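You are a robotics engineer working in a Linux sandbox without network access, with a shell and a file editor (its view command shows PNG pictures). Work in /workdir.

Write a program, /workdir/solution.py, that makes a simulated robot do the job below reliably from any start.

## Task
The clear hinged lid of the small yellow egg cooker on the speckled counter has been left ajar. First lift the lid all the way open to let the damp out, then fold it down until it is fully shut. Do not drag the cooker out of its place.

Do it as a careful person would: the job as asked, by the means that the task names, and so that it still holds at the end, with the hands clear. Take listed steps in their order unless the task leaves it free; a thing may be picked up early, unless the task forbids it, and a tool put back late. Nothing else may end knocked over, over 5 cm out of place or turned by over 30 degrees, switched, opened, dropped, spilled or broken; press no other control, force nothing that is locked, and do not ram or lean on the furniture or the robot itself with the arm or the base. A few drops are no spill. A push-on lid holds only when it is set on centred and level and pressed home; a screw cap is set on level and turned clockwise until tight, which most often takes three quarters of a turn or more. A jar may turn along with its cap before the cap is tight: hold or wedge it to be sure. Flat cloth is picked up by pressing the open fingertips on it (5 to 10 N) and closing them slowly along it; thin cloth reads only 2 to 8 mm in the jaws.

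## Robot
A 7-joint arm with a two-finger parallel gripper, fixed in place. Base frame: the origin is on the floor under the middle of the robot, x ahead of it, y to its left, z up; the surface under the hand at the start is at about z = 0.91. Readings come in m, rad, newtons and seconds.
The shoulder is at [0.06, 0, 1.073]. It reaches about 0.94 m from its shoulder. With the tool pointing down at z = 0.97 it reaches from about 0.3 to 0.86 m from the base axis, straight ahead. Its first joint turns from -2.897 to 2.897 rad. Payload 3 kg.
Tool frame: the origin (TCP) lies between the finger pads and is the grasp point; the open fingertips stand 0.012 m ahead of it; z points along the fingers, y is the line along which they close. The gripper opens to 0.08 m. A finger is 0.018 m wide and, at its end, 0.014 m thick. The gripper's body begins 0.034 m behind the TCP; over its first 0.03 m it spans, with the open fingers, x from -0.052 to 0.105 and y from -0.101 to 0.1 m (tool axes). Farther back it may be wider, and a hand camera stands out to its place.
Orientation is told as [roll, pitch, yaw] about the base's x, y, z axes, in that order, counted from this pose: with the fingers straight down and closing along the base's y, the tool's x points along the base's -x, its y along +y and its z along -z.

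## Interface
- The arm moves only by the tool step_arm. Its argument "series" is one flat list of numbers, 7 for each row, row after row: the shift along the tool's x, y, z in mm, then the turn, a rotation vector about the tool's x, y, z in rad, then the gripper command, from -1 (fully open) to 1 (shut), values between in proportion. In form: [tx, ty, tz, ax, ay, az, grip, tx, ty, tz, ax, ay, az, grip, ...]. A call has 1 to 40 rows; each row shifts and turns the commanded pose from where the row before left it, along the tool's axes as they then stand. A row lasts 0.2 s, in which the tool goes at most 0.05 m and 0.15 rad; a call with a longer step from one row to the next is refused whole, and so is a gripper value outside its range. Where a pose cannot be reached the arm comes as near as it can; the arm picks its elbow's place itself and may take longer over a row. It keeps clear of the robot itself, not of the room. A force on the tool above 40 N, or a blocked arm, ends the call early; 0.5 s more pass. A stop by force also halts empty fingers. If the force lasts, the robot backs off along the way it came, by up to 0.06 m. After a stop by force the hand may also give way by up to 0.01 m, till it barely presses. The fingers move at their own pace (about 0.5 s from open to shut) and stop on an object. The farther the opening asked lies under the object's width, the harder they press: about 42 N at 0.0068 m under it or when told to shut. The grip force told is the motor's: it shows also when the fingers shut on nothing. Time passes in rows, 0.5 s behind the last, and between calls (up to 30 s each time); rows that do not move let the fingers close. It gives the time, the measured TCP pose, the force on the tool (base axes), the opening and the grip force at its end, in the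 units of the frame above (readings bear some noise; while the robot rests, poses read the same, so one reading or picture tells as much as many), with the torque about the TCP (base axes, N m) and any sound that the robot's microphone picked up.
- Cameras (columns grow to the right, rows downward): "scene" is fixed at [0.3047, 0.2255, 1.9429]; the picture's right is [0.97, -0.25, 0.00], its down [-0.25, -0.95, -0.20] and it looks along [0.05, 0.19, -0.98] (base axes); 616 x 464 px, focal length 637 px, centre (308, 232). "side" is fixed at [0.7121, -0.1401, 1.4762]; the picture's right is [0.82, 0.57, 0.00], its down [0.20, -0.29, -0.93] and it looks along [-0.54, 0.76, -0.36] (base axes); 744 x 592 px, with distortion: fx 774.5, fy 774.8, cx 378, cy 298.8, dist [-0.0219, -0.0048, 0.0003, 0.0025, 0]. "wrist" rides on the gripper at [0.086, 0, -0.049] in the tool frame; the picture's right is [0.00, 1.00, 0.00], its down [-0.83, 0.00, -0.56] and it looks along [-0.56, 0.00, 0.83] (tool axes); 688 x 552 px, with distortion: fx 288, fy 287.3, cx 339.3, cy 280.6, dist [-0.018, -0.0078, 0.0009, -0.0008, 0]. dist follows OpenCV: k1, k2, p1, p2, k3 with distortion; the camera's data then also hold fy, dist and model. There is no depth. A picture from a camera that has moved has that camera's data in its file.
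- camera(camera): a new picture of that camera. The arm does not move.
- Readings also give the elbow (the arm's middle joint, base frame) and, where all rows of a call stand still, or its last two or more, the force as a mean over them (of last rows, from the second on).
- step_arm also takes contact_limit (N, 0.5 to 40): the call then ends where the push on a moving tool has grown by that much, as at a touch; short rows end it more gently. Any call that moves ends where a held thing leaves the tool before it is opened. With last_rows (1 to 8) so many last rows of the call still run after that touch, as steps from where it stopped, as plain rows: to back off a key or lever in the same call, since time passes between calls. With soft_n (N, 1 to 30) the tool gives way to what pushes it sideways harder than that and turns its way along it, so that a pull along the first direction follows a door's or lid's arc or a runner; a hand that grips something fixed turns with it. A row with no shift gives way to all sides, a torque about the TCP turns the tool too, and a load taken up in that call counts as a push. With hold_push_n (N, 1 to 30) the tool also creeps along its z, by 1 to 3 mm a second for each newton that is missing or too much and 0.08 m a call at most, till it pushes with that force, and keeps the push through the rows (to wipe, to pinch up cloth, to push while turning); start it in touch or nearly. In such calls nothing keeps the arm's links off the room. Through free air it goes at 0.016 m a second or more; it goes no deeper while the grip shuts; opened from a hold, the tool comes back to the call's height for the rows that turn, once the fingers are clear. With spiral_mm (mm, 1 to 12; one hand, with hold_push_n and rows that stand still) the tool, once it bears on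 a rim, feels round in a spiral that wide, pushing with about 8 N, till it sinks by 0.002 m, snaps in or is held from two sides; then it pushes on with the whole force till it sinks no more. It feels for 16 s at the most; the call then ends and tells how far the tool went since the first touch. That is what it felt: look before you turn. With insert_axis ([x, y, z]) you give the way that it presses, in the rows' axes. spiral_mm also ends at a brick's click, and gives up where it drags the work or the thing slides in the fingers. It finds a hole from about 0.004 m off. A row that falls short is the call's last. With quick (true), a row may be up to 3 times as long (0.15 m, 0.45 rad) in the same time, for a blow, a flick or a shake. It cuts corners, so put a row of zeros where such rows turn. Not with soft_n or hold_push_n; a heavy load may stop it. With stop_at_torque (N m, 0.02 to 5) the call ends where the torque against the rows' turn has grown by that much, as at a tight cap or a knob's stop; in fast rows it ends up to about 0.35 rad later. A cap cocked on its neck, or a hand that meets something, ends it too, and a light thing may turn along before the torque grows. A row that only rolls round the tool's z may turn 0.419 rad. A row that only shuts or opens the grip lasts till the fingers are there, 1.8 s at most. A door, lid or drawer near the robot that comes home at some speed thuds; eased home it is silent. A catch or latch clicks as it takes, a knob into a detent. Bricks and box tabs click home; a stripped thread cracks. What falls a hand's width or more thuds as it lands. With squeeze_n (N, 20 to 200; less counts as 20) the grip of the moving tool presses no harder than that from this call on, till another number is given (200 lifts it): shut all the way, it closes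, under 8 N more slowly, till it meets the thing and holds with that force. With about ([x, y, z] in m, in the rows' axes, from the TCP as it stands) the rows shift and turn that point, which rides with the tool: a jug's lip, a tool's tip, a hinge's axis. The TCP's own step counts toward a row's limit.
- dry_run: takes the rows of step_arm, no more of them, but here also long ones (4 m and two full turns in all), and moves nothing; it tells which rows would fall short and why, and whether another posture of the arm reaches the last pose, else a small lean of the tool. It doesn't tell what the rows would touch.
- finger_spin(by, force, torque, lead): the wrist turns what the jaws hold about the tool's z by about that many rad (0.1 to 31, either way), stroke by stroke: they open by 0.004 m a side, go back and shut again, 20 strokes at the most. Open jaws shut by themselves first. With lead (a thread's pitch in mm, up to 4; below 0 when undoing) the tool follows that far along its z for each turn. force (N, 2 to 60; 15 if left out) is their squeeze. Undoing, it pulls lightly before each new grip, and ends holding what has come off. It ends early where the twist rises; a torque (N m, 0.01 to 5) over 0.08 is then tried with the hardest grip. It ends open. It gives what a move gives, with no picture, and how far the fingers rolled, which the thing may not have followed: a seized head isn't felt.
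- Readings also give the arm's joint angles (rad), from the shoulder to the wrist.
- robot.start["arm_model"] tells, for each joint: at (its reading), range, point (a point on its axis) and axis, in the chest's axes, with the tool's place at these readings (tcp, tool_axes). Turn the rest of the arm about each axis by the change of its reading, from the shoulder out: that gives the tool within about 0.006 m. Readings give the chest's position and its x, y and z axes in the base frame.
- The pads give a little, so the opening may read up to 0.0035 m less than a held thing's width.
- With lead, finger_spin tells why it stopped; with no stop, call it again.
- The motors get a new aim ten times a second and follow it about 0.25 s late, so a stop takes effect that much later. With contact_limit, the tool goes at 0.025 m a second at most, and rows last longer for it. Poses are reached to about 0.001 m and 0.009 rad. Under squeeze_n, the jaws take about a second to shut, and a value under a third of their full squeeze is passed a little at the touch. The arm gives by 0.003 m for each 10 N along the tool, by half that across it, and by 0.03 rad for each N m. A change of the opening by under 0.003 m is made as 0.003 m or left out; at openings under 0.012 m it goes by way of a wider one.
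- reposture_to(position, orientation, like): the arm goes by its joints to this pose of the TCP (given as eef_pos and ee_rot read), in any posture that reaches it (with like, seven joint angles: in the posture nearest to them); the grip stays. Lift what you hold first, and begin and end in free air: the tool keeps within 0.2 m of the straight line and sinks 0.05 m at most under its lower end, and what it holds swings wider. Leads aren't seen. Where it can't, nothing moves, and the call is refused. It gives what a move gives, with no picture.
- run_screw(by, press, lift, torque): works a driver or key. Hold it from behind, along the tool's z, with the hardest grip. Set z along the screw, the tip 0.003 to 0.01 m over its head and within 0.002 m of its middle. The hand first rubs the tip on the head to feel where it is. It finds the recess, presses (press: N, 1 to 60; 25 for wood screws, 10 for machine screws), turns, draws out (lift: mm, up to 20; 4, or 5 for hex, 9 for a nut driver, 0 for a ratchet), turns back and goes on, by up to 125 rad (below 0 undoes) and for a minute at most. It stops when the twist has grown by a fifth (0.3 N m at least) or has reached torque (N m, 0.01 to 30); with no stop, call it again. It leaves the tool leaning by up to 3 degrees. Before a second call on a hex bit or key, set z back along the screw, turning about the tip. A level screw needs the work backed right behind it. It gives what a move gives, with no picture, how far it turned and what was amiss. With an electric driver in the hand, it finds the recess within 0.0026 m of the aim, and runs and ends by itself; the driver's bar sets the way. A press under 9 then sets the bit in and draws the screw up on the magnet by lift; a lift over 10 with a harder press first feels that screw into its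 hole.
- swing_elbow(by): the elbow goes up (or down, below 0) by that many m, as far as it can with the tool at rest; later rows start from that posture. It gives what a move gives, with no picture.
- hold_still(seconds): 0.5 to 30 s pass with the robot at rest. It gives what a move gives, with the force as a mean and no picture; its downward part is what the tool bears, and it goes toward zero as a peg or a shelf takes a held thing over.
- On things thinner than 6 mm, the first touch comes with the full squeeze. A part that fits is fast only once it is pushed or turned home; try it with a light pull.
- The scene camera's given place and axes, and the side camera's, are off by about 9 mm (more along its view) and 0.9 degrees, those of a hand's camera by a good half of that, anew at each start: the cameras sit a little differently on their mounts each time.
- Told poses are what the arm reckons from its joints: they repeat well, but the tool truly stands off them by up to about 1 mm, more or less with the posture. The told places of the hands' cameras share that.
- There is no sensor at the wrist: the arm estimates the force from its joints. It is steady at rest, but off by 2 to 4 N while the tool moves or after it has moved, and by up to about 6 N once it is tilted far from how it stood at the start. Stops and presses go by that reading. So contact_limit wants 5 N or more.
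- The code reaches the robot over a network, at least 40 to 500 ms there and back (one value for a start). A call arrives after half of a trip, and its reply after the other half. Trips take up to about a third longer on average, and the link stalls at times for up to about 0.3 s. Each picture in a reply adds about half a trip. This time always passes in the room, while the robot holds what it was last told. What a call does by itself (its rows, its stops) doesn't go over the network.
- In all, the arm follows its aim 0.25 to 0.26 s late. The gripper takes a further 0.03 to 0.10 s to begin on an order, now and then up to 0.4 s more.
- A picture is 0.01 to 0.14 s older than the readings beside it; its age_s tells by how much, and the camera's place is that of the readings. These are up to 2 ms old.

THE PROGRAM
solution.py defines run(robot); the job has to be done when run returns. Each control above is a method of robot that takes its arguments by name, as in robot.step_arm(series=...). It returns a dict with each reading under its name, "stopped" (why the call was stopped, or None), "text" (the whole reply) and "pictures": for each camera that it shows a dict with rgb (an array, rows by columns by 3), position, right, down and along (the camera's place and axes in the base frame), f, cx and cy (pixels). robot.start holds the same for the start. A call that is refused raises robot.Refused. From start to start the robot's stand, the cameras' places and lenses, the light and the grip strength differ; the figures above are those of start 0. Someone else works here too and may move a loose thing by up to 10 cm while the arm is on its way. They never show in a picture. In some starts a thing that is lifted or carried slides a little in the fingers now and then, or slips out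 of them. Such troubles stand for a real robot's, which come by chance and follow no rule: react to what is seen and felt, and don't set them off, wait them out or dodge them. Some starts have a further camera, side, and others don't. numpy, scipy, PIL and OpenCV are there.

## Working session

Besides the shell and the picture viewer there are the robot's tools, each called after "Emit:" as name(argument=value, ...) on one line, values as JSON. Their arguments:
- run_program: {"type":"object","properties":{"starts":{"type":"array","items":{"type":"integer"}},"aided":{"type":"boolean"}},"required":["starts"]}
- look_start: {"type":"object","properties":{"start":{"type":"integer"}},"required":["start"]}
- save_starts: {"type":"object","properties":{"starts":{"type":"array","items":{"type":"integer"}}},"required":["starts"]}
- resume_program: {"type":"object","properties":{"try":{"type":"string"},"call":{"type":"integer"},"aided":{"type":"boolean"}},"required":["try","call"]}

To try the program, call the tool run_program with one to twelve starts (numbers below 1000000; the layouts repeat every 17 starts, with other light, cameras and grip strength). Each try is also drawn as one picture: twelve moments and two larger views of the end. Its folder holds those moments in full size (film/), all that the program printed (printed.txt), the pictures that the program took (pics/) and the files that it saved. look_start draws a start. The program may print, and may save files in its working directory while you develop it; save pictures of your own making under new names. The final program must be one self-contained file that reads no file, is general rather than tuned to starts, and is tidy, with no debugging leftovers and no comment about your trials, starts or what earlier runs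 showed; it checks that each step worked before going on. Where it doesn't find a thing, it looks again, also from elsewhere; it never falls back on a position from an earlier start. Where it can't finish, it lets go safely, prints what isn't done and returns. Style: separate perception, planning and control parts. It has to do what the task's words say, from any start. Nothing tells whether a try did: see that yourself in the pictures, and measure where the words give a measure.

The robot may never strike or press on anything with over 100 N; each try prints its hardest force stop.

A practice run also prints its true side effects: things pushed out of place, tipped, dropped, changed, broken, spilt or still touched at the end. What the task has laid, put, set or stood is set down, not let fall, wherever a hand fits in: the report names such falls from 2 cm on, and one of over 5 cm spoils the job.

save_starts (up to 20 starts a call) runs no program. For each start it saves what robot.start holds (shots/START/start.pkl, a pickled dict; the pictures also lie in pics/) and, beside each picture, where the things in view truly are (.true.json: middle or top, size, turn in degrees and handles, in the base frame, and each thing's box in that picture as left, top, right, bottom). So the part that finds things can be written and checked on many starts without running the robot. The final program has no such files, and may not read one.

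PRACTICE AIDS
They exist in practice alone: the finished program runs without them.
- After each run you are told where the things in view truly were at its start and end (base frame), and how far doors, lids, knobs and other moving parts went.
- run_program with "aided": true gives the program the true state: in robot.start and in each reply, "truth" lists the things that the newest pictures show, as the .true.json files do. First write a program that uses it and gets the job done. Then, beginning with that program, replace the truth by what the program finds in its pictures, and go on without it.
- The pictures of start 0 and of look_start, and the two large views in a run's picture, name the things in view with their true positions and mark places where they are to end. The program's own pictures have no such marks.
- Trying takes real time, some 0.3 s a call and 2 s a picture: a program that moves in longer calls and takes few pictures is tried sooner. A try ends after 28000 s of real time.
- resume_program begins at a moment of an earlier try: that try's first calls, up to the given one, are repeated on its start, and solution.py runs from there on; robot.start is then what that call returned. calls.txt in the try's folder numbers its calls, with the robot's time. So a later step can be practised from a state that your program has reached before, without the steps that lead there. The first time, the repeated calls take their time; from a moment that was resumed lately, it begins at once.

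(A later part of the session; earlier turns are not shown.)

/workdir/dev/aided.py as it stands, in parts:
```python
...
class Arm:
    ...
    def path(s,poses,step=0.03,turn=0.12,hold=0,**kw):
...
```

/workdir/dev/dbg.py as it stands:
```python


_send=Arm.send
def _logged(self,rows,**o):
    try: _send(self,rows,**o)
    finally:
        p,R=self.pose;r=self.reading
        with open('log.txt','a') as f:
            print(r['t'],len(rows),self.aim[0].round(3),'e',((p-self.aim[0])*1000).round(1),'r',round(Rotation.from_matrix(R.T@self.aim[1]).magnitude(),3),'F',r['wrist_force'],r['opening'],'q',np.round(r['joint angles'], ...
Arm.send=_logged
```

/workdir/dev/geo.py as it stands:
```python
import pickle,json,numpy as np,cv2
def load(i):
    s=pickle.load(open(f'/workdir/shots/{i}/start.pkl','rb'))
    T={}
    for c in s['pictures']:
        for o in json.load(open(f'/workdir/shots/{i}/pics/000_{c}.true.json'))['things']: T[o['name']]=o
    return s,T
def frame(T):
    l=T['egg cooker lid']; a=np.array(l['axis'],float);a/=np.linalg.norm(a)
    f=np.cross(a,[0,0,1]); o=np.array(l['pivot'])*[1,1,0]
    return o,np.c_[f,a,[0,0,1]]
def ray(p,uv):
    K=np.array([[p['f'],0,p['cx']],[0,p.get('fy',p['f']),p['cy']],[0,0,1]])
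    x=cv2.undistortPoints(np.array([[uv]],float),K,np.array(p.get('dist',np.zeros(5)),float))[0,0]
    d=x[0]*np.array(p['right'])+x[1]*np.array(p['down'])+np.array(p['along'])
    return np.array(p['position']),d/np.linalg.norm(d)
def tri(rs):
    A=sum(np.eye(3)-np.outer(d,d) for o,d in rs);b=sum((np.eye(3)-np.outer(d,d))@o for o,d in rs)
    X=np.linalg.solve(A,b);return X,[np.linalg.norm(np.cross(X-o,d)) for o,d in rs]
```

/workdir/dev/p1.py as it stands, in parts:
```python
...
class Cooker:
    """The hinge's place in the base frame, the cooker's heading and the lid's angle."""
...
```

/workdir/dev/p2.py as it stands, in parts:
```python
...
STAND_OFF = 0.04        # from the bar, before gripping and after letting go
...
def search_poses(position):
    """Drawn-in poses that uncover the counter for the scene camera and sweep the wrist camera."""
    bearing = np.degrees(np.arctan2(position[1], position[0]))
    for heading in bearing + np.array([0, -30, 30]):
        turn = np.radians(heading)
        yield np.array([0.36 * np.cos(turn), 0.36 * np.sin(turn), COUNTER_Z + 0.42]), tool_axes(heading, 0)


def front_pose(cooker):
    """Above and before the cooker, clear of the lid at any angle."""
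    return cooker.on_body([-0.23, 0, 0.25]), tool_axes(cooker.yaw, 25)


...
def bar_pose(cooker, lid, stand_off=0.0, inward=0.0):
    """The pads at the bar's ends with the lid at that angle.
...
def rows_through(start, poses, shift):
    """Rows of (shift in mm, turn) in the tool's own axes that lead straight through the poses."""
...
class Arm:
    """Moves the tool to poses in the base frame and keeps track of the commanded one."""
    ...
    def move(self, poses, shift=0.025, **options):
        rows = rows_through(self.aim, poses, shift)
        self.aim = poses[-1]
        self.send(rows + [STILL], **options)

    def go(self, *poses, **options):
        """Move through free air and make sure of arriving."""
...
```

```bash
cd /workdir && python - <<'E'
import pickle,json,numpy as np,glob
s=pickle.load(open('shots/0/start.pkl','rb'))
am=s['arm_model']
print(am if not isinstance(am,dict) else {k:v for k,v in am.items()})
for f in sorted(glob.glob('runs/008_start110/pics/*wrist.json')):
    p=json.load(open(f));print(f[-14:-5],np.round(p['position'],3),np.round(p['along'],2))
E
```

```text
{'at': [1.23796, -0.02793, 0.00471, 1.50151, 0.00017, 1.66888, 1.24267], 'range': [[-2.86234, 2.86234], [-1.72788, 1.72788], [-2.86234, 2.86234], [0.10472, 3.03687], [-2.86234, 2.86234], [-0.57596, 3.12414], [-3.64774, 2.07694]], 'point': [[0.06, 0.0, 0.0], [0.06, 0.0, 0.0], [0.0571, -0.0083, 0.3159], [0.0837, 0.0697, 0.3182], [0.2043, 0.4239, 0.4376], [0.2043, 0.4239, 0.4376], [0.2326, 0.5072, 0.3305]], 'axis': [[0.0, 0.0, 1.0], [-0.9451, 0.3267, 0.0], [-0.0091, -0.0264, 0.9996], [-0.9466, 0.3223, -0.0001], [0.3207, 0.9422, 0.0971], [-0.9467, 0.3223, 0.0001], [-0.0003, -0.0007, -1.0]], 'slides': [False, False, False, False, False, False, False], 'tcp': [0.2326, 0.5071, 0.2305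], 'tool_axes': [[-1.0, 0.0, 0.0003], [0.0, 1.0, -0.0007], [-0.0003, -0.0007, -1.0]]}
000_wrist [-0.055  0.436  1.394] [ 0.56 -0.   -0.83]
003_wrist [-0.055  0.436  1.394] [ 0.56 -0.   -0.83]
006_wrist [0.263 0.294 1.237] [ 0.6   0.61 -0.51]
008_wrist [0.393 0.216 1.228] [ 0.11  0.71 -0.69]
011_wrist [0.182 0.424 1.229] [ 0.71  0.14 -0.69]
015_wrist [0.302 0.329 1.137] [ 0.59  0.6  -0.54]
030_wrist [0.263 0.289 1.237] [ 0.6   0.62 -0.51]
034_wrist [0.263 0.289 1.237] [ 0.6   0.62 -0.51]
036_wrist [0.235 0.311 1.236] [ 0.61  0.61 -0.51]
040_wrist [0.018 0.274 1.379] [ 0.04  0.56 -0.83]
043_wrist [0.262 0.289 1.236] [ 0.6   0.61 -0.51]
046_wrist [0.152 0.229 1.378] [ 0.31  0.47 -0.83]
048_wrist [0.262 0.29  1.236] [ 0.6   0.61 -0.52]
054_wrist [0.262 0.289 1.238] [ 0.6   0.61 -0.51]
057_wrist [0.262 0.289 1.238] [ 0.6   0.61 -0.51]
059_wrist [0.235 0.311 1.237] [ 0.61  0.61 -0.51]
063_wrist [0.018 0.274 1.38 ] [ 0.04  0.57 -0.82]
065_wrist [0.261 0.29  1.237] [ 0.6   0.61 -0.51]
069_wrist [0.153 0.228 1.38 ] [ 0.31  0.47 -0.83]
071_wrist [0.235 0.31  1.237] [ 0.61  0.61 -0.51]
076_wrist [0.262 0.287 1.238] [ 0.6   0.61 -0.51]
079_wrist [0.39  0.205 1.229] [ 0.12  0.72 -0.69]
081_wrist [0.179 0.415 1.229] [ 0.71  0.13 -0.69]
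086_wrist [0.452 0.483 1.162] [ 0.69  0.7  -0.19]
094_wrist [0.263 0.289 1.239] [ 0.6   0.61 -0.51]
097_wrist [0.263 0.289 1.239] [ 0.6   0.61 -0.51]
099_wrist [0.264 0.29  1.238] [ 0.6   0.61 -0.51]
102_wrist [0.018 0.275 1.381] [ 0.04  0.56 -0.83]
104_wrist [0.263 0.29  1.238] [ 0.6   0.61 -0.52]
108_wrist [0.154 0.229 1.38 ] [ 0.31  0.47 -0.83]
110_wrist [0.263 0.289 1.238] [ 0.6   0.61 -0.52]
112_wrist [0.391 0.207 1.23 ] [ 0.11  0.71 -0.7 ]
115_wrist [0.18  0.416 1.229] [ 0.71  0.13 -0.7 ]
118_wrist [0.453 0.482 1.161] [ 0.69  0.7  -0.19]
125_wrist [0.261 0.289 1.236] [ 0.6   0.61 -0.51]
128_wrist [0.261 0.289 1.236] [ 0.6   0.61 -0.51]
130_wrist [0.234 0.311 1.235] [ 0.61  0.61 -0.51]
133_wrist [0.017 0.274 1.378] [ 0.04  0.57 -0.82]
135_wrist [0.261 0.29  1.236] [ 0.61  0.61 -0.51]
138_wrist [0.152 0.228 1.377] [ 0.31  0.47 -0.82]
140_wrist [0.235 0.31  1.236] [ 0.61  0.61 -0.51]
145_wrist [0.262 0.288 1.238] [ 0.6   0.61 -0.51]
148_wrist [0.262 0.288 1.238] [ 0.6   0.61 -0.51]
150_wrist [0.234 0.31  1.238] [ 0.61  0.61 -0.51]
153_wrist [0.018 0.274 1.379] [ 0.04  0.56 -0.83]
155_wrist [0.261 0.288 1.237] [ 0.6   0.61 -0.51]
158_wrist [0.152 0.228 1.379] [ 0.32  0.47 -0.83]
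160_wrist [0.261 0.288 1.236] [ 0.61  0.61 -0.51]
165_wrist [0.262 0.288 1.238] [ 0.6   0.61 -0.51]
168_wrist [0.262 0.288 1.238] [ 0.6   0.61 -0.51]
170_wrist [0.263 0.288 1.238] [ 0.6   0.61 -0.51]
173_wrist [0.017 0.273 1.38 ] [ 0.04  0.56 -0.83]
175_wrist [0.262 0.288 1.238] [ 0.6   0.61 -0.51]
177_wrist [0.39  0.206 1.229] [ 0.12  0.71 -0.69]
179_wrist [0.18  0.416 1.229] [ 0.71  0.13 -0.69]
183_wrist [0.453 0.481 1.162] [ 0.69  0.7  -0.19]
190_wrist [0.264 0.287 1.238] [ 0.6   0.62 -0.51]
192_wrist [0.392 0.207 1.228] [ 0.11  0.71 -0.69]
194_wrist [0.18  0.415 1.229] [ 0.71  0.14 -0.69]
197_wrist [0.452 0.482 1.161] [ 0.68  0.7  -0.19]
204_wrist [0.262 0.29  1.238] [ 0.61  0.61 -0.51]
207_wrist [0.262 0.291 1.238] [ 0.61  0.61 -0.51]
209_wrist [0.236 0.311 1.237] [ 0.61  0.61 -0.51]
212_wrist [0.018 0.275 1.378] [ 0.04  0.56 -0.83]
214_wrist [0.262 0.29  1.237] [ 0.6   0.62 -0.51]
217_wrist [0.153 0.229 1.379] [ 0.31  0.46 -0.83]
219_wrist [0.263 0.291 1.237] [ 0.6   0.61 -0.51]
221_wrist [0.39  0.209 1.228] [ 0.12  0.71 -0.69]
223_wrist [0.18  0.418 1.228] [ 0.71  0.13 -0.69]
227_wrist [0.453 0.482 1.162] [ 0.68  0.71 -0.19]
```

```bash
cd /workdir && cat > dev/diag.py <<'E'


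def run(robot):
    arm=Arm(robot)
    print(robot.start['text'][:1500])
    c=Cooker(0.4955,0.5235,0.978,45.5,105.5)
    for pose,o in [(bar_pose(c,c.lid,STAND_OFF),dict(shift=0.012)),(bar_pose(c,c.lid,0.02),dict(shift=0.005,contact_limit=10))]:
        rows=rows_through(arm.aim,[pose],0.02)
        print('DRY',robot.dry_run(series=[float(v) for r in rows for v in (*r,-1)]))
        try: arm.go(pose,**o)
        except Trouble as t: print('T',t)
        print(arm.reading['text'][:1500])
E
cat dev/p1.py dev/p2.py dev/dbg.py dev/diag.py > solution.py
```

```text
(no output)
```

Emit:
resume_program(try="008_start110", call=66)

```text
start 110: the program ran to its end; ended at 151 s after 4 calls; force stops 0; side effects: none; picture: runs/010_start110/film.png
truly, at the start (base frame, m): egg cooker lid middle [0.455, 0.483, 1.066], turned to 30.0 degrees (shut 0.0, open 105.0); batter jug middle [0.158, 0.403, 0.975], turned -165.0 degrees; waffle iron lid middle [0.194, 0.618, 1.001], turned to -0.0 degrees (shut 0.0, open 100.0); waffle iron switch middle [0.122, 0.511, 0.931], slid to -0.0 (shut 0.0, open 0.012)
truly, at the end (base frame, m): egg cooker lid middle [0.543, 0.572, 1.054], turned to 104.9 degrees (shut 0.0, open 105.0); egg cooker plug middle [0.593, 0.734, 1.07], turned -45.0 degrees; egg cooker cord middle [0.534, 0.659, 0.936]; jar sealer plug middle [0.784, 0.543, 1.07], turned -45.0 degrees; egg cooker middle [0.426, 0.455, 0.945], turned -45.0 degrees; jar sealer cord middle [0.718, 0.472, 0.936]; egg cooker start button middle [0.385, 0.374, 0.948], slid to -0.0 (shut 0.0, open 0.003); jar sealer middle [0.608, 0.283, 1.035], turned -45.0 degrees; jar sealer door middle [0.547, 0.215, 1.066], turned to 0.0 degrees (shut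 0.0, open 110.0); waffle iron lid middle [0.194, 0.618, 1.001], turned to -0.0 degrees (shut 0.0, open 100.0); waffle iron plug middle [0.395, 0.932, 1.07], turned -45.0 degrees; waffle iron middle [0.197, 0.621, 0.951], turned -45.0 degrees; waffle iron cord middle [0.329, 0.85, 0.935]; egg middle [0.293, 0.279, 0.931], turned -135.0 degrees; batter jug middle [0.158, 0.403, 0.975], turned -165.0 degrees; egg middle [0.336, 0.237, 0.931], turned -135.0 degrees
truly, parts that move: egg cooker lid turns from 0 (shut) to 105 (open) degrees: 30 at the start, 30 to 105 on the way, 104.9 at the end; waffle iron lid turns from 0 (shut) to 100 (open) degrees: -0 at the start, -0 to -0 on the way, -0 at the end; waffle iron switch slides from 0 (shut) to 12 (open) mm: -0 at the start, -0 to -0 on the way, -0 at the end; egg cooker start button slides from 0 (shut) to 3 (open) mm: -0 at the start, -0 to -0 on the way, -0 at the end; jar sealer door turns from 0 (shut) to 110 (open) degrees: 0 at the start, 0 to 0 on the way, 0 at the end; appliance counter middle drawer slides from 0 (shut) to 421 (open) mm: 0 at the start, 0 to 0 on the way, 0 at the end
t: 141.7
eef_pos: [0.3319, 0.356, 1.2288]
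ee_rot: [0.004, -0.436, 0.791]
wrist_force: [-0.8, 0.1, -3.5]
moment: [0.17, -0.22, 0.06]
opening: 0.08
grip_force: 0.1
joint angles: [2.15, -1.018, -0.782, 2.306, -0.96, 1.363, 0.824]
elbow: [0.239, -0.1681, 1.289]
joints allow a turn about the tool's z of: [2.269, -4.538]
chest position: [0.0002, 0.0001, 1.0729]
chest axes: [[1.0, -0.0001, 0.0], [0.0001, 1.0, 0.0], [0.0, 0.0, 1.0]]
DRY {'stopped': None, 'text': 'every row is in reach', 'every row is in reach': '', 'pictures': {}}
t: 148.0
eef_pos: [0.5238, 0.5509, 1.1862]
ee_rot: [-0.005, -0.784, 0.798]
wrist_force: [-2.0, -1.1, -2.6]
moment: [0.33, -0.24, 0.0]
opening: 0.08
grip_force: 0.1
joint angles: [2.806, -0.801, -1.585, 1.77, -1.375, 0.81, 0.84]
elbow: [0.302, 0.0031, 1.292]
joints allow a turn about the tool's z of: [1.222, -4.363]
chest position: [0.0002, 0.0001, 1.0729]
chest axes: [[1.0, 0.0, 0.0], [0.0, 1.0, 0.0], [0.0, 0.0, 1.0]]
DRY {'stopped': None, 'text': 'every row is in reach', 'every row is in reach': '', 'pictures': {}}
t: 150.4
eef_pos: [0.5338, 0.5602, 1.1726]
ee_rot: [-0.005, -0.784, 0.796]
wrist_force: [0.0, -2.0, 0.9]
moment: [0.23, 0.04, 0.21]
opening: 0.08
grip_force: 0.1
joint angles: [2.855, -0.911, -1.573, 1.731, -1.484, 0.874, 0.852]
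elbow: [0.3231, 0.0091, 1.266]
joints allow a turn about the tool's z of: [1.222, -4.363]
chest position: [0.0002, 0.0001, 1.0729]
chest axes: [[1.0, 0.0, 0.0], [0.0, 1.0, 0.0], [0.0, 0.0, 1.0]]
```

```bash
cd /workdir && cat > dev/diag.py <<'E'


def run(robot):
    arm=Arm(robot)
    def show(tag): print(tag,arm.reading['t'],arm.reading['eef_pos'],arm.reading['ee_rot'],arm.reading['joint angles'],arm.reading['elbow'],arm.reading['stopped'])
    show('start')
    arm.reading=robot.swing_elbow(by=0.3);print(arm.reading['text'])
    arm.reading=robot.swing_elbow(by=0.3);print(arm.reading['text'])
    arm.move([arm.aim]);show('noop')
    c=Cooker(0.4955,0.5235,0.978,45.5,105.5)
    for pose,o in [(bar_pose(c,c.lid,STAND_OFF),dict(shift=0.012)),(bar_pose(c,c.lid,0.02),dict(shift=0.005,contact_limit=10)),(front_pose(c),{})]:
        try: arm.go(pose,**o)
        except Trouble as t: print('T',t)
        show('go')
    arm.reading=robot.swing_elbow(by=0.3);show('swing')
E
cat dev/p1.py dev/p2.py dev/dbg.py dev/diag.py > solution.py
```

```text
(no output)
```

Emit:
resume_program(try="008_start110", call=66)

```text
start 110: the program ran to its end; ended at 160 s after 7 calls; force stops 0; side effects: none; picture: runs/011_start110/film.png
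truly, at the start (base frame, m): egg cooker lid middle [0.455, 0.483, 1.066], turned to 30.0 degrees (shut 0.0, open 105.0); batter jug middle [0.158, 0.403, 0.975], turned -165.0 degrees; waffle iron lid middle [0.194, 0.618, 1.001], turned to -0.0 degrees (shut 0.0, open 100.0); waffle iron switch middle [0.122, 0.511, 0.931], slid to -0.0 (shut 0.0, open 0.012)
truly, at the end (base frame, m): egg cooker lid middle [0.543, 0.572, 1.054], turned to 104.9 degrees (shut 0.0, open 105.0); egg cooker start button middle [0.385, 0.374, 0.948], slid to -0.0 (shut 0.0, open 0.003); jar sealer door middle [0.547, 0.215, 1.066], turned to 0.0 degrees (shut 0.0, open 110.0); egg middle [0.293, 0.279, 0.931], turned -135.0 degrees; batter jug middle [0.158, 0.403, 0.975], turned -165.0 degrees; egg cooker middle [0.426, 0.455, 0.945], turned -45.0 degrees; egg middle [0.336, 0.237, 0.931], turned -135.0 degrees; jar sealer middle [0.608, 0.283, 1.035], turned -45.0 degrees; waffle iron lid middle [0.194, 0.618, 1.001], turned to -0.0 degrees (shut 0.0, open 100.0); waffle iron switch middle [0.122, 0.511, 0.931], slid to -0.0 (shut 0.0, open 0.012); waffle iron middle [0.197, 0.621, 0.951], turned -45.0 degrees; jar sealer seal button middle [0.586, 0.183, 0.947], slid to -0.0 (shut 0.0, open 0.003)
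truly, parts that move: egg cooker lid turns from 0 (shut) to 105 (open) degrees: 30 at the start, 30 to 104.9 on the way, 104.9 at the end; waffle iron lid turns from 0 (shut) to 100 (open) degrees: -0 at the start, -0 to -0 on the way, -0 at the end; waffle iron switch slides from 0 (shut) to 12 (open) mm: -0 at the start, -0 to -0 on the way, -0 at the end; egg cooker start button slides from 0 (shut) to 3 (open) mm: -0 at the start, -0 to -0 on the way, -0 at the end; jar sealer door turns from 0 (shut) to 110 (open) degrees: 0 at the start, 0 to 0 on the way, 0 at the end; jar sealer seal button slides from 0 (shut) to 3 (open) mm: -0 at the start, -0 to -0 on the way, -0 at the end
start 141.7 [0.3319, 0.356, 1.2288] [0.004, -0.436, 0.791] [2.15, -1.018, -0.782, 2.306, -0.96, 1.363, 0.824] [0.239, -0.1681, 1.289] None
t: 143.8
eef_pos: [0.3315, 0.3563, 1.2286]
ee_rot: [0.003, -0.434, 0.791]
wrist_force: [-0.2, 0.9, -3.3]
moment: [0.08, -0.03, 0.01]
opening: 0.08
grip_force: 0.1
joint angles: [1.351, -0.641, -0.326, 2.374, -0.358, 0.977, 0.393]
elbow: [0.0581, -0.129, 1.3731]
out of reach, approached as far as the arm can: row 1
chest position: [0.0002, 0.0001, 1.0729]
chest axes: [[1.0, 0.0, 0.0], [0.0, 1.0, 0.0], [0.0, 0.0, 1.0]]
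t: 145.3
eef_pos: [0.3316, 0.3563, 1.2288]
ee_rot: [0.003, -0.434, 0.791]
wrist_force: [-1.2, 0.9, -2.8]
moment: [0.2, -0.13, 0.09]
opening: 0.08
grip_force: 0.0
joint angles: [1.11, -0.609, -0.138, 2.382, -0.192, 0.941, 0.267]
elbow: [0.0199, -0.107, 1.379]
out of reach, approached as far as the arm can: row 1
chest position: [0.0002, 0.0001, 1.0729]
chest axes: [[1.0, 0.0, 0.0], [0.0, 1.0, 0.0], [0.0, 0.0, 1.0]]
noop 146.7 [0.3316, 0.3562, 1.2289] [0.003, -0.434, 0.791] [1.112, -0.609, -0.14, 2.382, -0.192, 0.941, 0.269] [0.0199, -0.107, 1.379] None
go 152.7 [0.524, 0.5502, 1.1863] [0.0, -0.787, 0.796] [1.051, 0.162, -0.19, 1.883, -0.084, 0.316, 0.148] [0.139, 0.106, 1.372] None
go 154.6 [0.5334, 0.5603, 1.1724] [-0.002, -0.787, 0.796] [1.038, 0.216, -0.182, 1.847, -0.066, 0.298, 0.138] [0.1471, 0.1191, 1.364] None
go 158.2 [0.3347, 0.359, 1.2288] [-0.007, -0.44, 0.798] [1.091, -0.595, -0.122, 2.375, -0.187, 0.932, 0.257] [0.0182, -0.102, 1.3809] None
swing 159.5 [0.3347, 0.359, 1.2285] [-0.007, -0.438, 0.798] [1.091, -0.595, -0.124, 2.375, -0.187, 0.932, 0.255] [0.0191, -0.101, 1.3811] None
```

```bash
cd /workdir && cat > dev/diag.py <<'E'


def run(robot):
    arm=Arm(robot)
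    def show(tag): print(tag,arm.reading['t'],arm.reading['eef_pos'],arm.reading['ee_rot'],arm.reading['joint angles'],arm.reading['elbow'],arm.reading['stopped'])
    show('start')
    pose=list(search_poses([0.03,0.435,1.344]))[2];print(pose[0])
    rows=rows_through(arm.aim,[pose],0.025)
    print('DRY',robot.dry_run(series=[float(v) for r in rows for v in (*r,-1)]))
    arm.move([pose]);print(arm.reading['text'])
E
cat dev/p1.py dev/p2.py dev/dbg.py dev/diag.py > solution.py
```

```text
(no output)
```

Emit:
resume_program(try="008_start110", call=38)

```text
start 110: the program ran to its end; ended at 87 s after 2 calls; force stops 0; side effects: none; picture: runs/012_start110/film.png
truly, at the start (base frame, m): egg cooker lid middle [0.455, 0.483, 1.066], turned to 30.0 degrees (shut 0.0, open 105.0); batter jug middle [0.158, 0.403, 0.975], turned -165.0 degrees; waffle iron lid middle [0.194, 0.618, 1.001], turned to -0.0 degrees (shut 0.0, open 100.0); waffle iron switch middle [0.122, 0.511, 0.931], slid to -0.0 (shut 0.0, open 0.012)
truly, at the end (base frame, m): egg cooker lid middle [0.543, 0.572, 1.054], turned to 104.9 degrees (shut 0.0, open 105.0); batter jug middle [0.158, 0.403, 0.975], turned -165.0 degrees; waffle iron switch middle [0.122, 0.511, 0.931], slid to -0.0 (shut 0.0, open 0.012)
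truly, parts that move: egg cooker lid turns from 0 (shut) to 105 (open) degrees: 30 at the start, 30 to 105 on the way, 104.9 at the end; waffle iron lid turns from 0 (shut) to 100 (open) degrees: -0 at the start, -0 to -0 on the way, -0 at the end; waffle iron switch slides from 0 (shut) to 12 (open) mm: -0 at the start, -0 to -0 on the way, -0 at the end; egg cooker start button slides from 0 (shut) to 3 (open) mm: -0 at the start, -0 to -0 on the way, -0 at the end; jar sealer door turns from 0 (shut) to 110 (open) degrees: 0 at the start, 0 to 0 on the way, 0 at the end; appliance counter middle drawer slides from 0 (shut) to 421 (open) mm: 0 at the start, 0 to 0 on the way, 0 at the end; jar sealer seal button slides from 0 (shut) to 3 (open) mm: -0 at the start, -0 to -0 on the way, -0 at the end
start 80.5 [0.3316, 0.3588, 1.2271] [0.004, -0.433, 0.786] [1.553, -0.681, -0.473, 2.36, -0.499, 1.026, 0.508] [0.095, -0.143, 1.365] None
[-0.15812309  0.32341473  1.33      ]
DRY {'stopped': None, 'text': "would fall short: row 16, 17, 18, 19, 20, 21 (row 16: the arm would meet the robot's body; short by 0.012 m and 0.035 rad; no clear posture reaches the last pose from here; it does with the tool turned by [0.227, -0.471, 0.0] rad about the base axes)", 'would fall short': "row 16, 17, 18, 19, 20, 21 (row 16: the arm would meet the robot's body; short by 0.012 m and 0.035 rad; no clear posture reaches the last pose from here; it does with the tool turned by [0.227, -0.471, 0.0] rad about the base axes)", 'pictures': {}}
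t: 86.7
eef_pos: [-0.0301, 0.3318, 1.3014]
ee_rot: [-0.056, -0.108, 1.712]
wrist_force: [-0.5, 1.7, -1.7]
moment: [-0.14, 0.1, 0.12]
opening: 0.08
grip_force: 0.1
joint angles: [2.843, -0.871, -0.515, 2.096, -0.513, 1.775, 0.651]
elbow: [0.259, -0.0191, 1.332]
out of reach, approached as far as the arm can: row 16 (row 16: the arm would meet the robot's body; short by 0.012 m and 0.035 rad)
joints allow a turn about the tool's z of: [0.0, -4.189]
the forearm leant on something, up to 15 N
chest position: [0.0, 0.0001, 1.0729]
chest axes: [[1.0, 0.0, 0.0001], [0.0, 1.0, 0.0], [-0.0001, 0.0, 1.0]]
```

View /workdir/runs/012_start110/film.png

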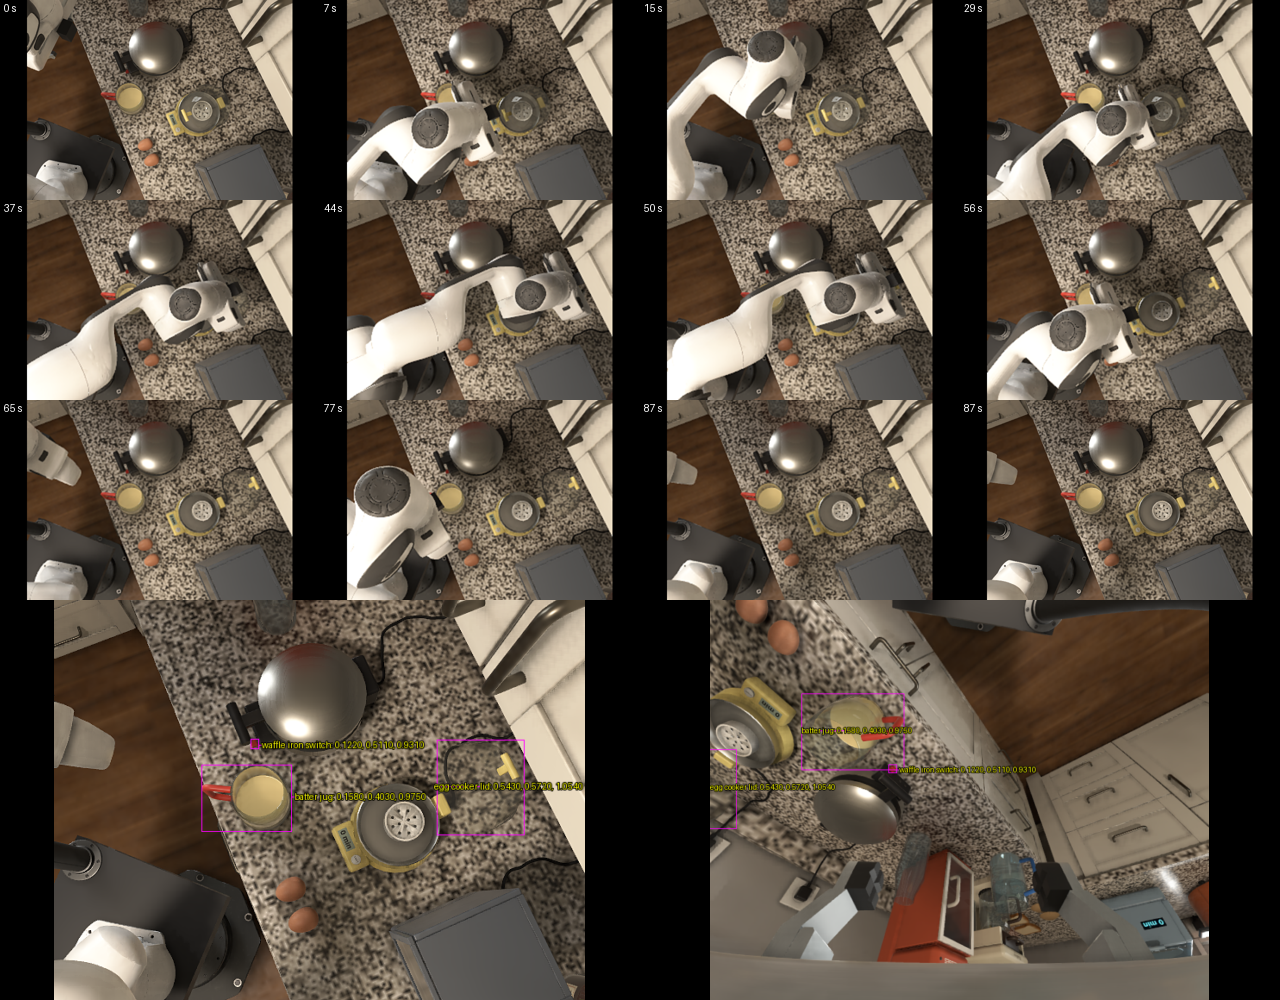

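```bash
cd /workdir && python - <<'E'
import pickle,numpy as np,sys
sys.path.insert(0,'dev')
from geo import load
for i in range(37):
    s,T=load(i);l=T['egg cooker lid']
    p=np.array(s['eef_pos'])
    print(i,np.round(l['pivot'],2),p.round(2),round(np.degrees(np.arctan2(p[1],p[0]))),np.round(s['ee_rot'],2),np.round(s['joint angles'],2),np.round(s['pictures']['scene']['position'],2))
E
grep -l "leant\|lean" runs/*/log.txt runs/*/printed.txt
```

```text
0 [0.49 0.52 0.98] [0.23 0.51 1.3 ] 65 [ 0. -0.  0.] [ 1.24 -0.03  0.    1.5   0.    1.67  1.24] [0.3  0.23 1.94]
1 [0.82 0.07 0.98] [ 0.41 -0.23  1.39] -30 [0. 0. 0.] [-0.35 -0.28 -0.18  1.54 -0.05  1.87 -0.54] [ 0.52 -0.35  1.94]
2 [0.77 0.02 0.98] [ 0.41 -0.15  1.36] -20 [0. 0. 0.] [-0.29 -0.43 -0.08  1.75 -0.03  1.82 -0.36] [0.36 0.05 1.94]
3 [ 0.77 -0.03  0.98] [0.44 0.21 1.3 ] 26 [0. 0. 0.] [ 0.44 -0.36  0.06  1.85  0.02  1.65  0.49] [0.48 0.09 1.98]
4 [0.49 0.52 0.98] [0.47 0.18 1.3 ] 21 [0. 0. 0.] [ 0.35 -0.31  0.05  1.82  0.01  1.63  0.4 ] [0.16 0.15 1.92]
5 [0.82 0.07 0.98] [ 0.36 -0.2   1.3 ] -29 [0. 0. 0.] [-0.41 -0.57 -0.12  2.03 -0.07  1.68 -0.52] [ 0.52 -0.03  1.99]
6 [0.77 0.02 0.98] [0.4  0.05 1.4 ] 8 [ 0. -0.  0.] [ 0.02 -0.5   0.08  1.7   0.04  1.94  0.11] [ 0.41 -0.1   1.93]
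7 [ 0.77 -0.03  0.98] [ 0.34 -0.26  1.3 ] -37 [ 0.  0. -0.] [-0.42 -0.53 -0.22  1.97 -0.11  1.69 -0.62] [ 0.46 -0.4   1.93]
8 [0.49 0.52 0.98] [0.45 0.18 1.3 ] 21 [0. 0. 0.] [ 0.37 -0.37  0.04  1.87  0.02  1.64  0.41] [0.31 0.33 1.97]
9 [0.82 0.07 0.98] [ 0.43 -0.09  1.32] -11 [0. 0. 0.] [-0.09 -0.48 -0.1   1.9  -0.04  1.72 -0.18] [0.38 0.13 1.92]
10 [0.77 0.02 0.98] [ 0.36 -0.24  1.38] -34 [0. 0. 0.] [-0.39 -0.42 -0.2   1.69 -0.09  1.86 -0.6 ] [ 0.29 -0.1   1.94]
11 [ 0.77 -0.03  0.98] [0.53 0.17 1.35] 17 [0. 0. 0.] [ 0.33 -0.1   0.01  1.46  0.    1.78  0.34] [0.46 0.16 1.96]
12 [0.82 0.07 0.98] [0.37 0.13 1.39] 20 [0. 0. 0.] [ 0.18 -0.53  0.13  1.74  0.07  1.93  0.33] [0.53 0.03 1.96]
13 [0.77 0.02 0.98] [ 0.49 -0.12  1.32] -13 [0. 0. 0.] [-0.2  -0.28 -0.05  1.73 -0.01  1.7  -0.25] [0.51 0.21 1.92]
14 [ 0.77 -0.03  0.98] [ 0.49 -0.    1.37] -1 [0. 0. 0.] [ 0.   -0.3  -0.01  1.63 -0.    1.81 -0.01] [ 0.54 -0.16  1.95]
15 [0.77 0.02 0.98] [ 0.42 -0.01  1.4 ] -2 [0. 0. 0.] [ 0.01 -0.43 -0.03  1.64 -0.01  1.93 -0.02] [0.41 0.23 1.91]
16 [ 0.77 -0.03  0.98] [0.39 0.2  1.39] 27 [0. 0. 0.] [ 0.42 -0.37  0.09  1.6   0.04  1.91  0.51] [0.44 0.15 1.97]
17 [0.49 0.52 0.98] [0.17 0.37 1.32] 65 [0. 0. 0.] [ 1.16 -0.47  0.09  1.92  0.04  1.7   1.24] [0.41 0.15 1.91]
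18 [0.82 0.07 0.98] [ 0.42 -0.24  1.4 ] -30 [0. 0. 0.] [-0.19 -0.23 -0.32  1.43 -0.08  1.92 -0.52] [ 0.56 -0.36  1.95]
19 [0.77 0.02 0.98] [ 0.34 -0.28  1.34] -40 [0. 0. 0.] [-0.36 -0.44 -0.3   1.8  -0.13  1.76 -0.66] [ 0.47 -0.05  1.99]
20 [ 0.77 -0.03  0.98] [0.41 0.26 1.34] 33 [ 0.  0. -0.] [ 0.55 -0.31  0.07  1.71  0.02  1.74  0.62] [ 0.39 -0.06  1.95]
21 [0.49 0.52 0.98] [-0.02  0.52  1.3 ] 92 [0. 0. 0.] [ 1.31 -0.07  0.39  1.55  0.03  1.66  1.71] [0.36 0.21 1.94]
22 [0.82 0.07 0.98] [ 0.47 -0.09  1.32] -10 [ 0.  0. -0.] [-0.13 -0.38 -0.06  1.81 -0.02  1.71 -0.18] [0.6  0.18 1.95]
23 [0.77 0.02 0.98] [ 0.44 -0.16  1.31] -21 [ 0.  0. -0.] [-0.3  -0.42 -0.09  1.88 -0.03  1.68 -0.37] [0.53 0.02 1.97]
24 [ 0.77 -0.03  0.98] [ 0.43 -0.18  1.4 ] -22 [0. 0. 0.] [-0.34 -0.29 -0.08  1.52 -0.02  1.91 -0.42] [ 0.54 -0.04  1.97]
25 [0.49 0.52 0.98] [0.2  0.33 1.33] 58 [0. 0. 0.] [ 0.96 -0.54  0.13  1.91  0.07  1.77  1.09] [0.35 0.32 1.96]
26 [0.82 0.07 0.98] [0.52 0.06 1.31] 7 [0. 0. 0.] [ 0.09 -0.26  0.03  1.74  0.01  1.65  0.12] [ 0.51 -0.18  1.92]
27 [0.77 0.02 0.98] [0.31 0.27 1.36] 41 [0. 0. 0.] [ 0.66 -0.48  0.11  1.79  0.05  1.83  0.77] [0.37 0.03 1.96]
28 [ 0.77 -0.03  0.98] [0.43 0.06 1.37] 8 [0. 0. 0.] [ 0.03 -0.46  0.08  1.74  0.04  1.85  0.11] [ 0.44 -0.24  1.91]
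29 [0.82 0.07 0.98] [ 0.37 -0.05  1.31] -7 [0. 0. 0.] [-0.   -0.69 -0.09  2.08 -0.05  1.75 -0.08] [0.5  0.14 1.95]
30 [0.77 0.02 0.98] [ 0.44 -0.22  1.37] -27 [0. 0. 0.] [-0.39 -0.25 -0.11  1.57 -0.03  1.82 -0.5 ] [ 0.49 -0.05  1.98]
31 [ 0.77 -0.03  0.98] [0.34 0.29 1.33] 41 [ 0. -0.  0.] [ 0.68 -0.43  0.1   1.83  0.04  1.73  0.77] [0.51 0.09 2.  ]
32 [0.77 0.02 0.98] [0.53 0.06 1.35] 6 [0. 0. 0.] [ 0.06 -0.18  0.05  1.56  0.01  1.77  0.11] [ 0.54 -0.1   1.95]
33 [ 0.77 -0.03  0.98] [ 0.33 -0.24  1.31] -36 [0. 0. 0.] [-0.48 -0.56 -0.16  1.98 -0.09  1.72 -0.63] [ 0.48 -0.4   1.92]
34 [0.49 0.52 0.98] [0.3  0.34 1.34] 49 [0. 0. 0.] [ 0.88 -0.36  0.06  1.74  0.02  1.76  0.95] [0.36 0.33 1.96]
35 [0.82 0.07 0.98] [0.42 0.17 1.39] 22 [0. 0. 0.] [ 0.26 -0.36  0.12  1.62  0.04  1.88  0.39] [0.43 0.07 1.94]
36 [0.77 0.02 0.98] [ 0.36 -0.27  1.4 ] -37 [0. 0. 0.] [-0.29 -0.34 -0.32  1.55 -0.11  1.92 -0.63] [ 0.46 -0.    1.98]
runs/012_start110/log.txt
runs/012_start110/printed.txt
```

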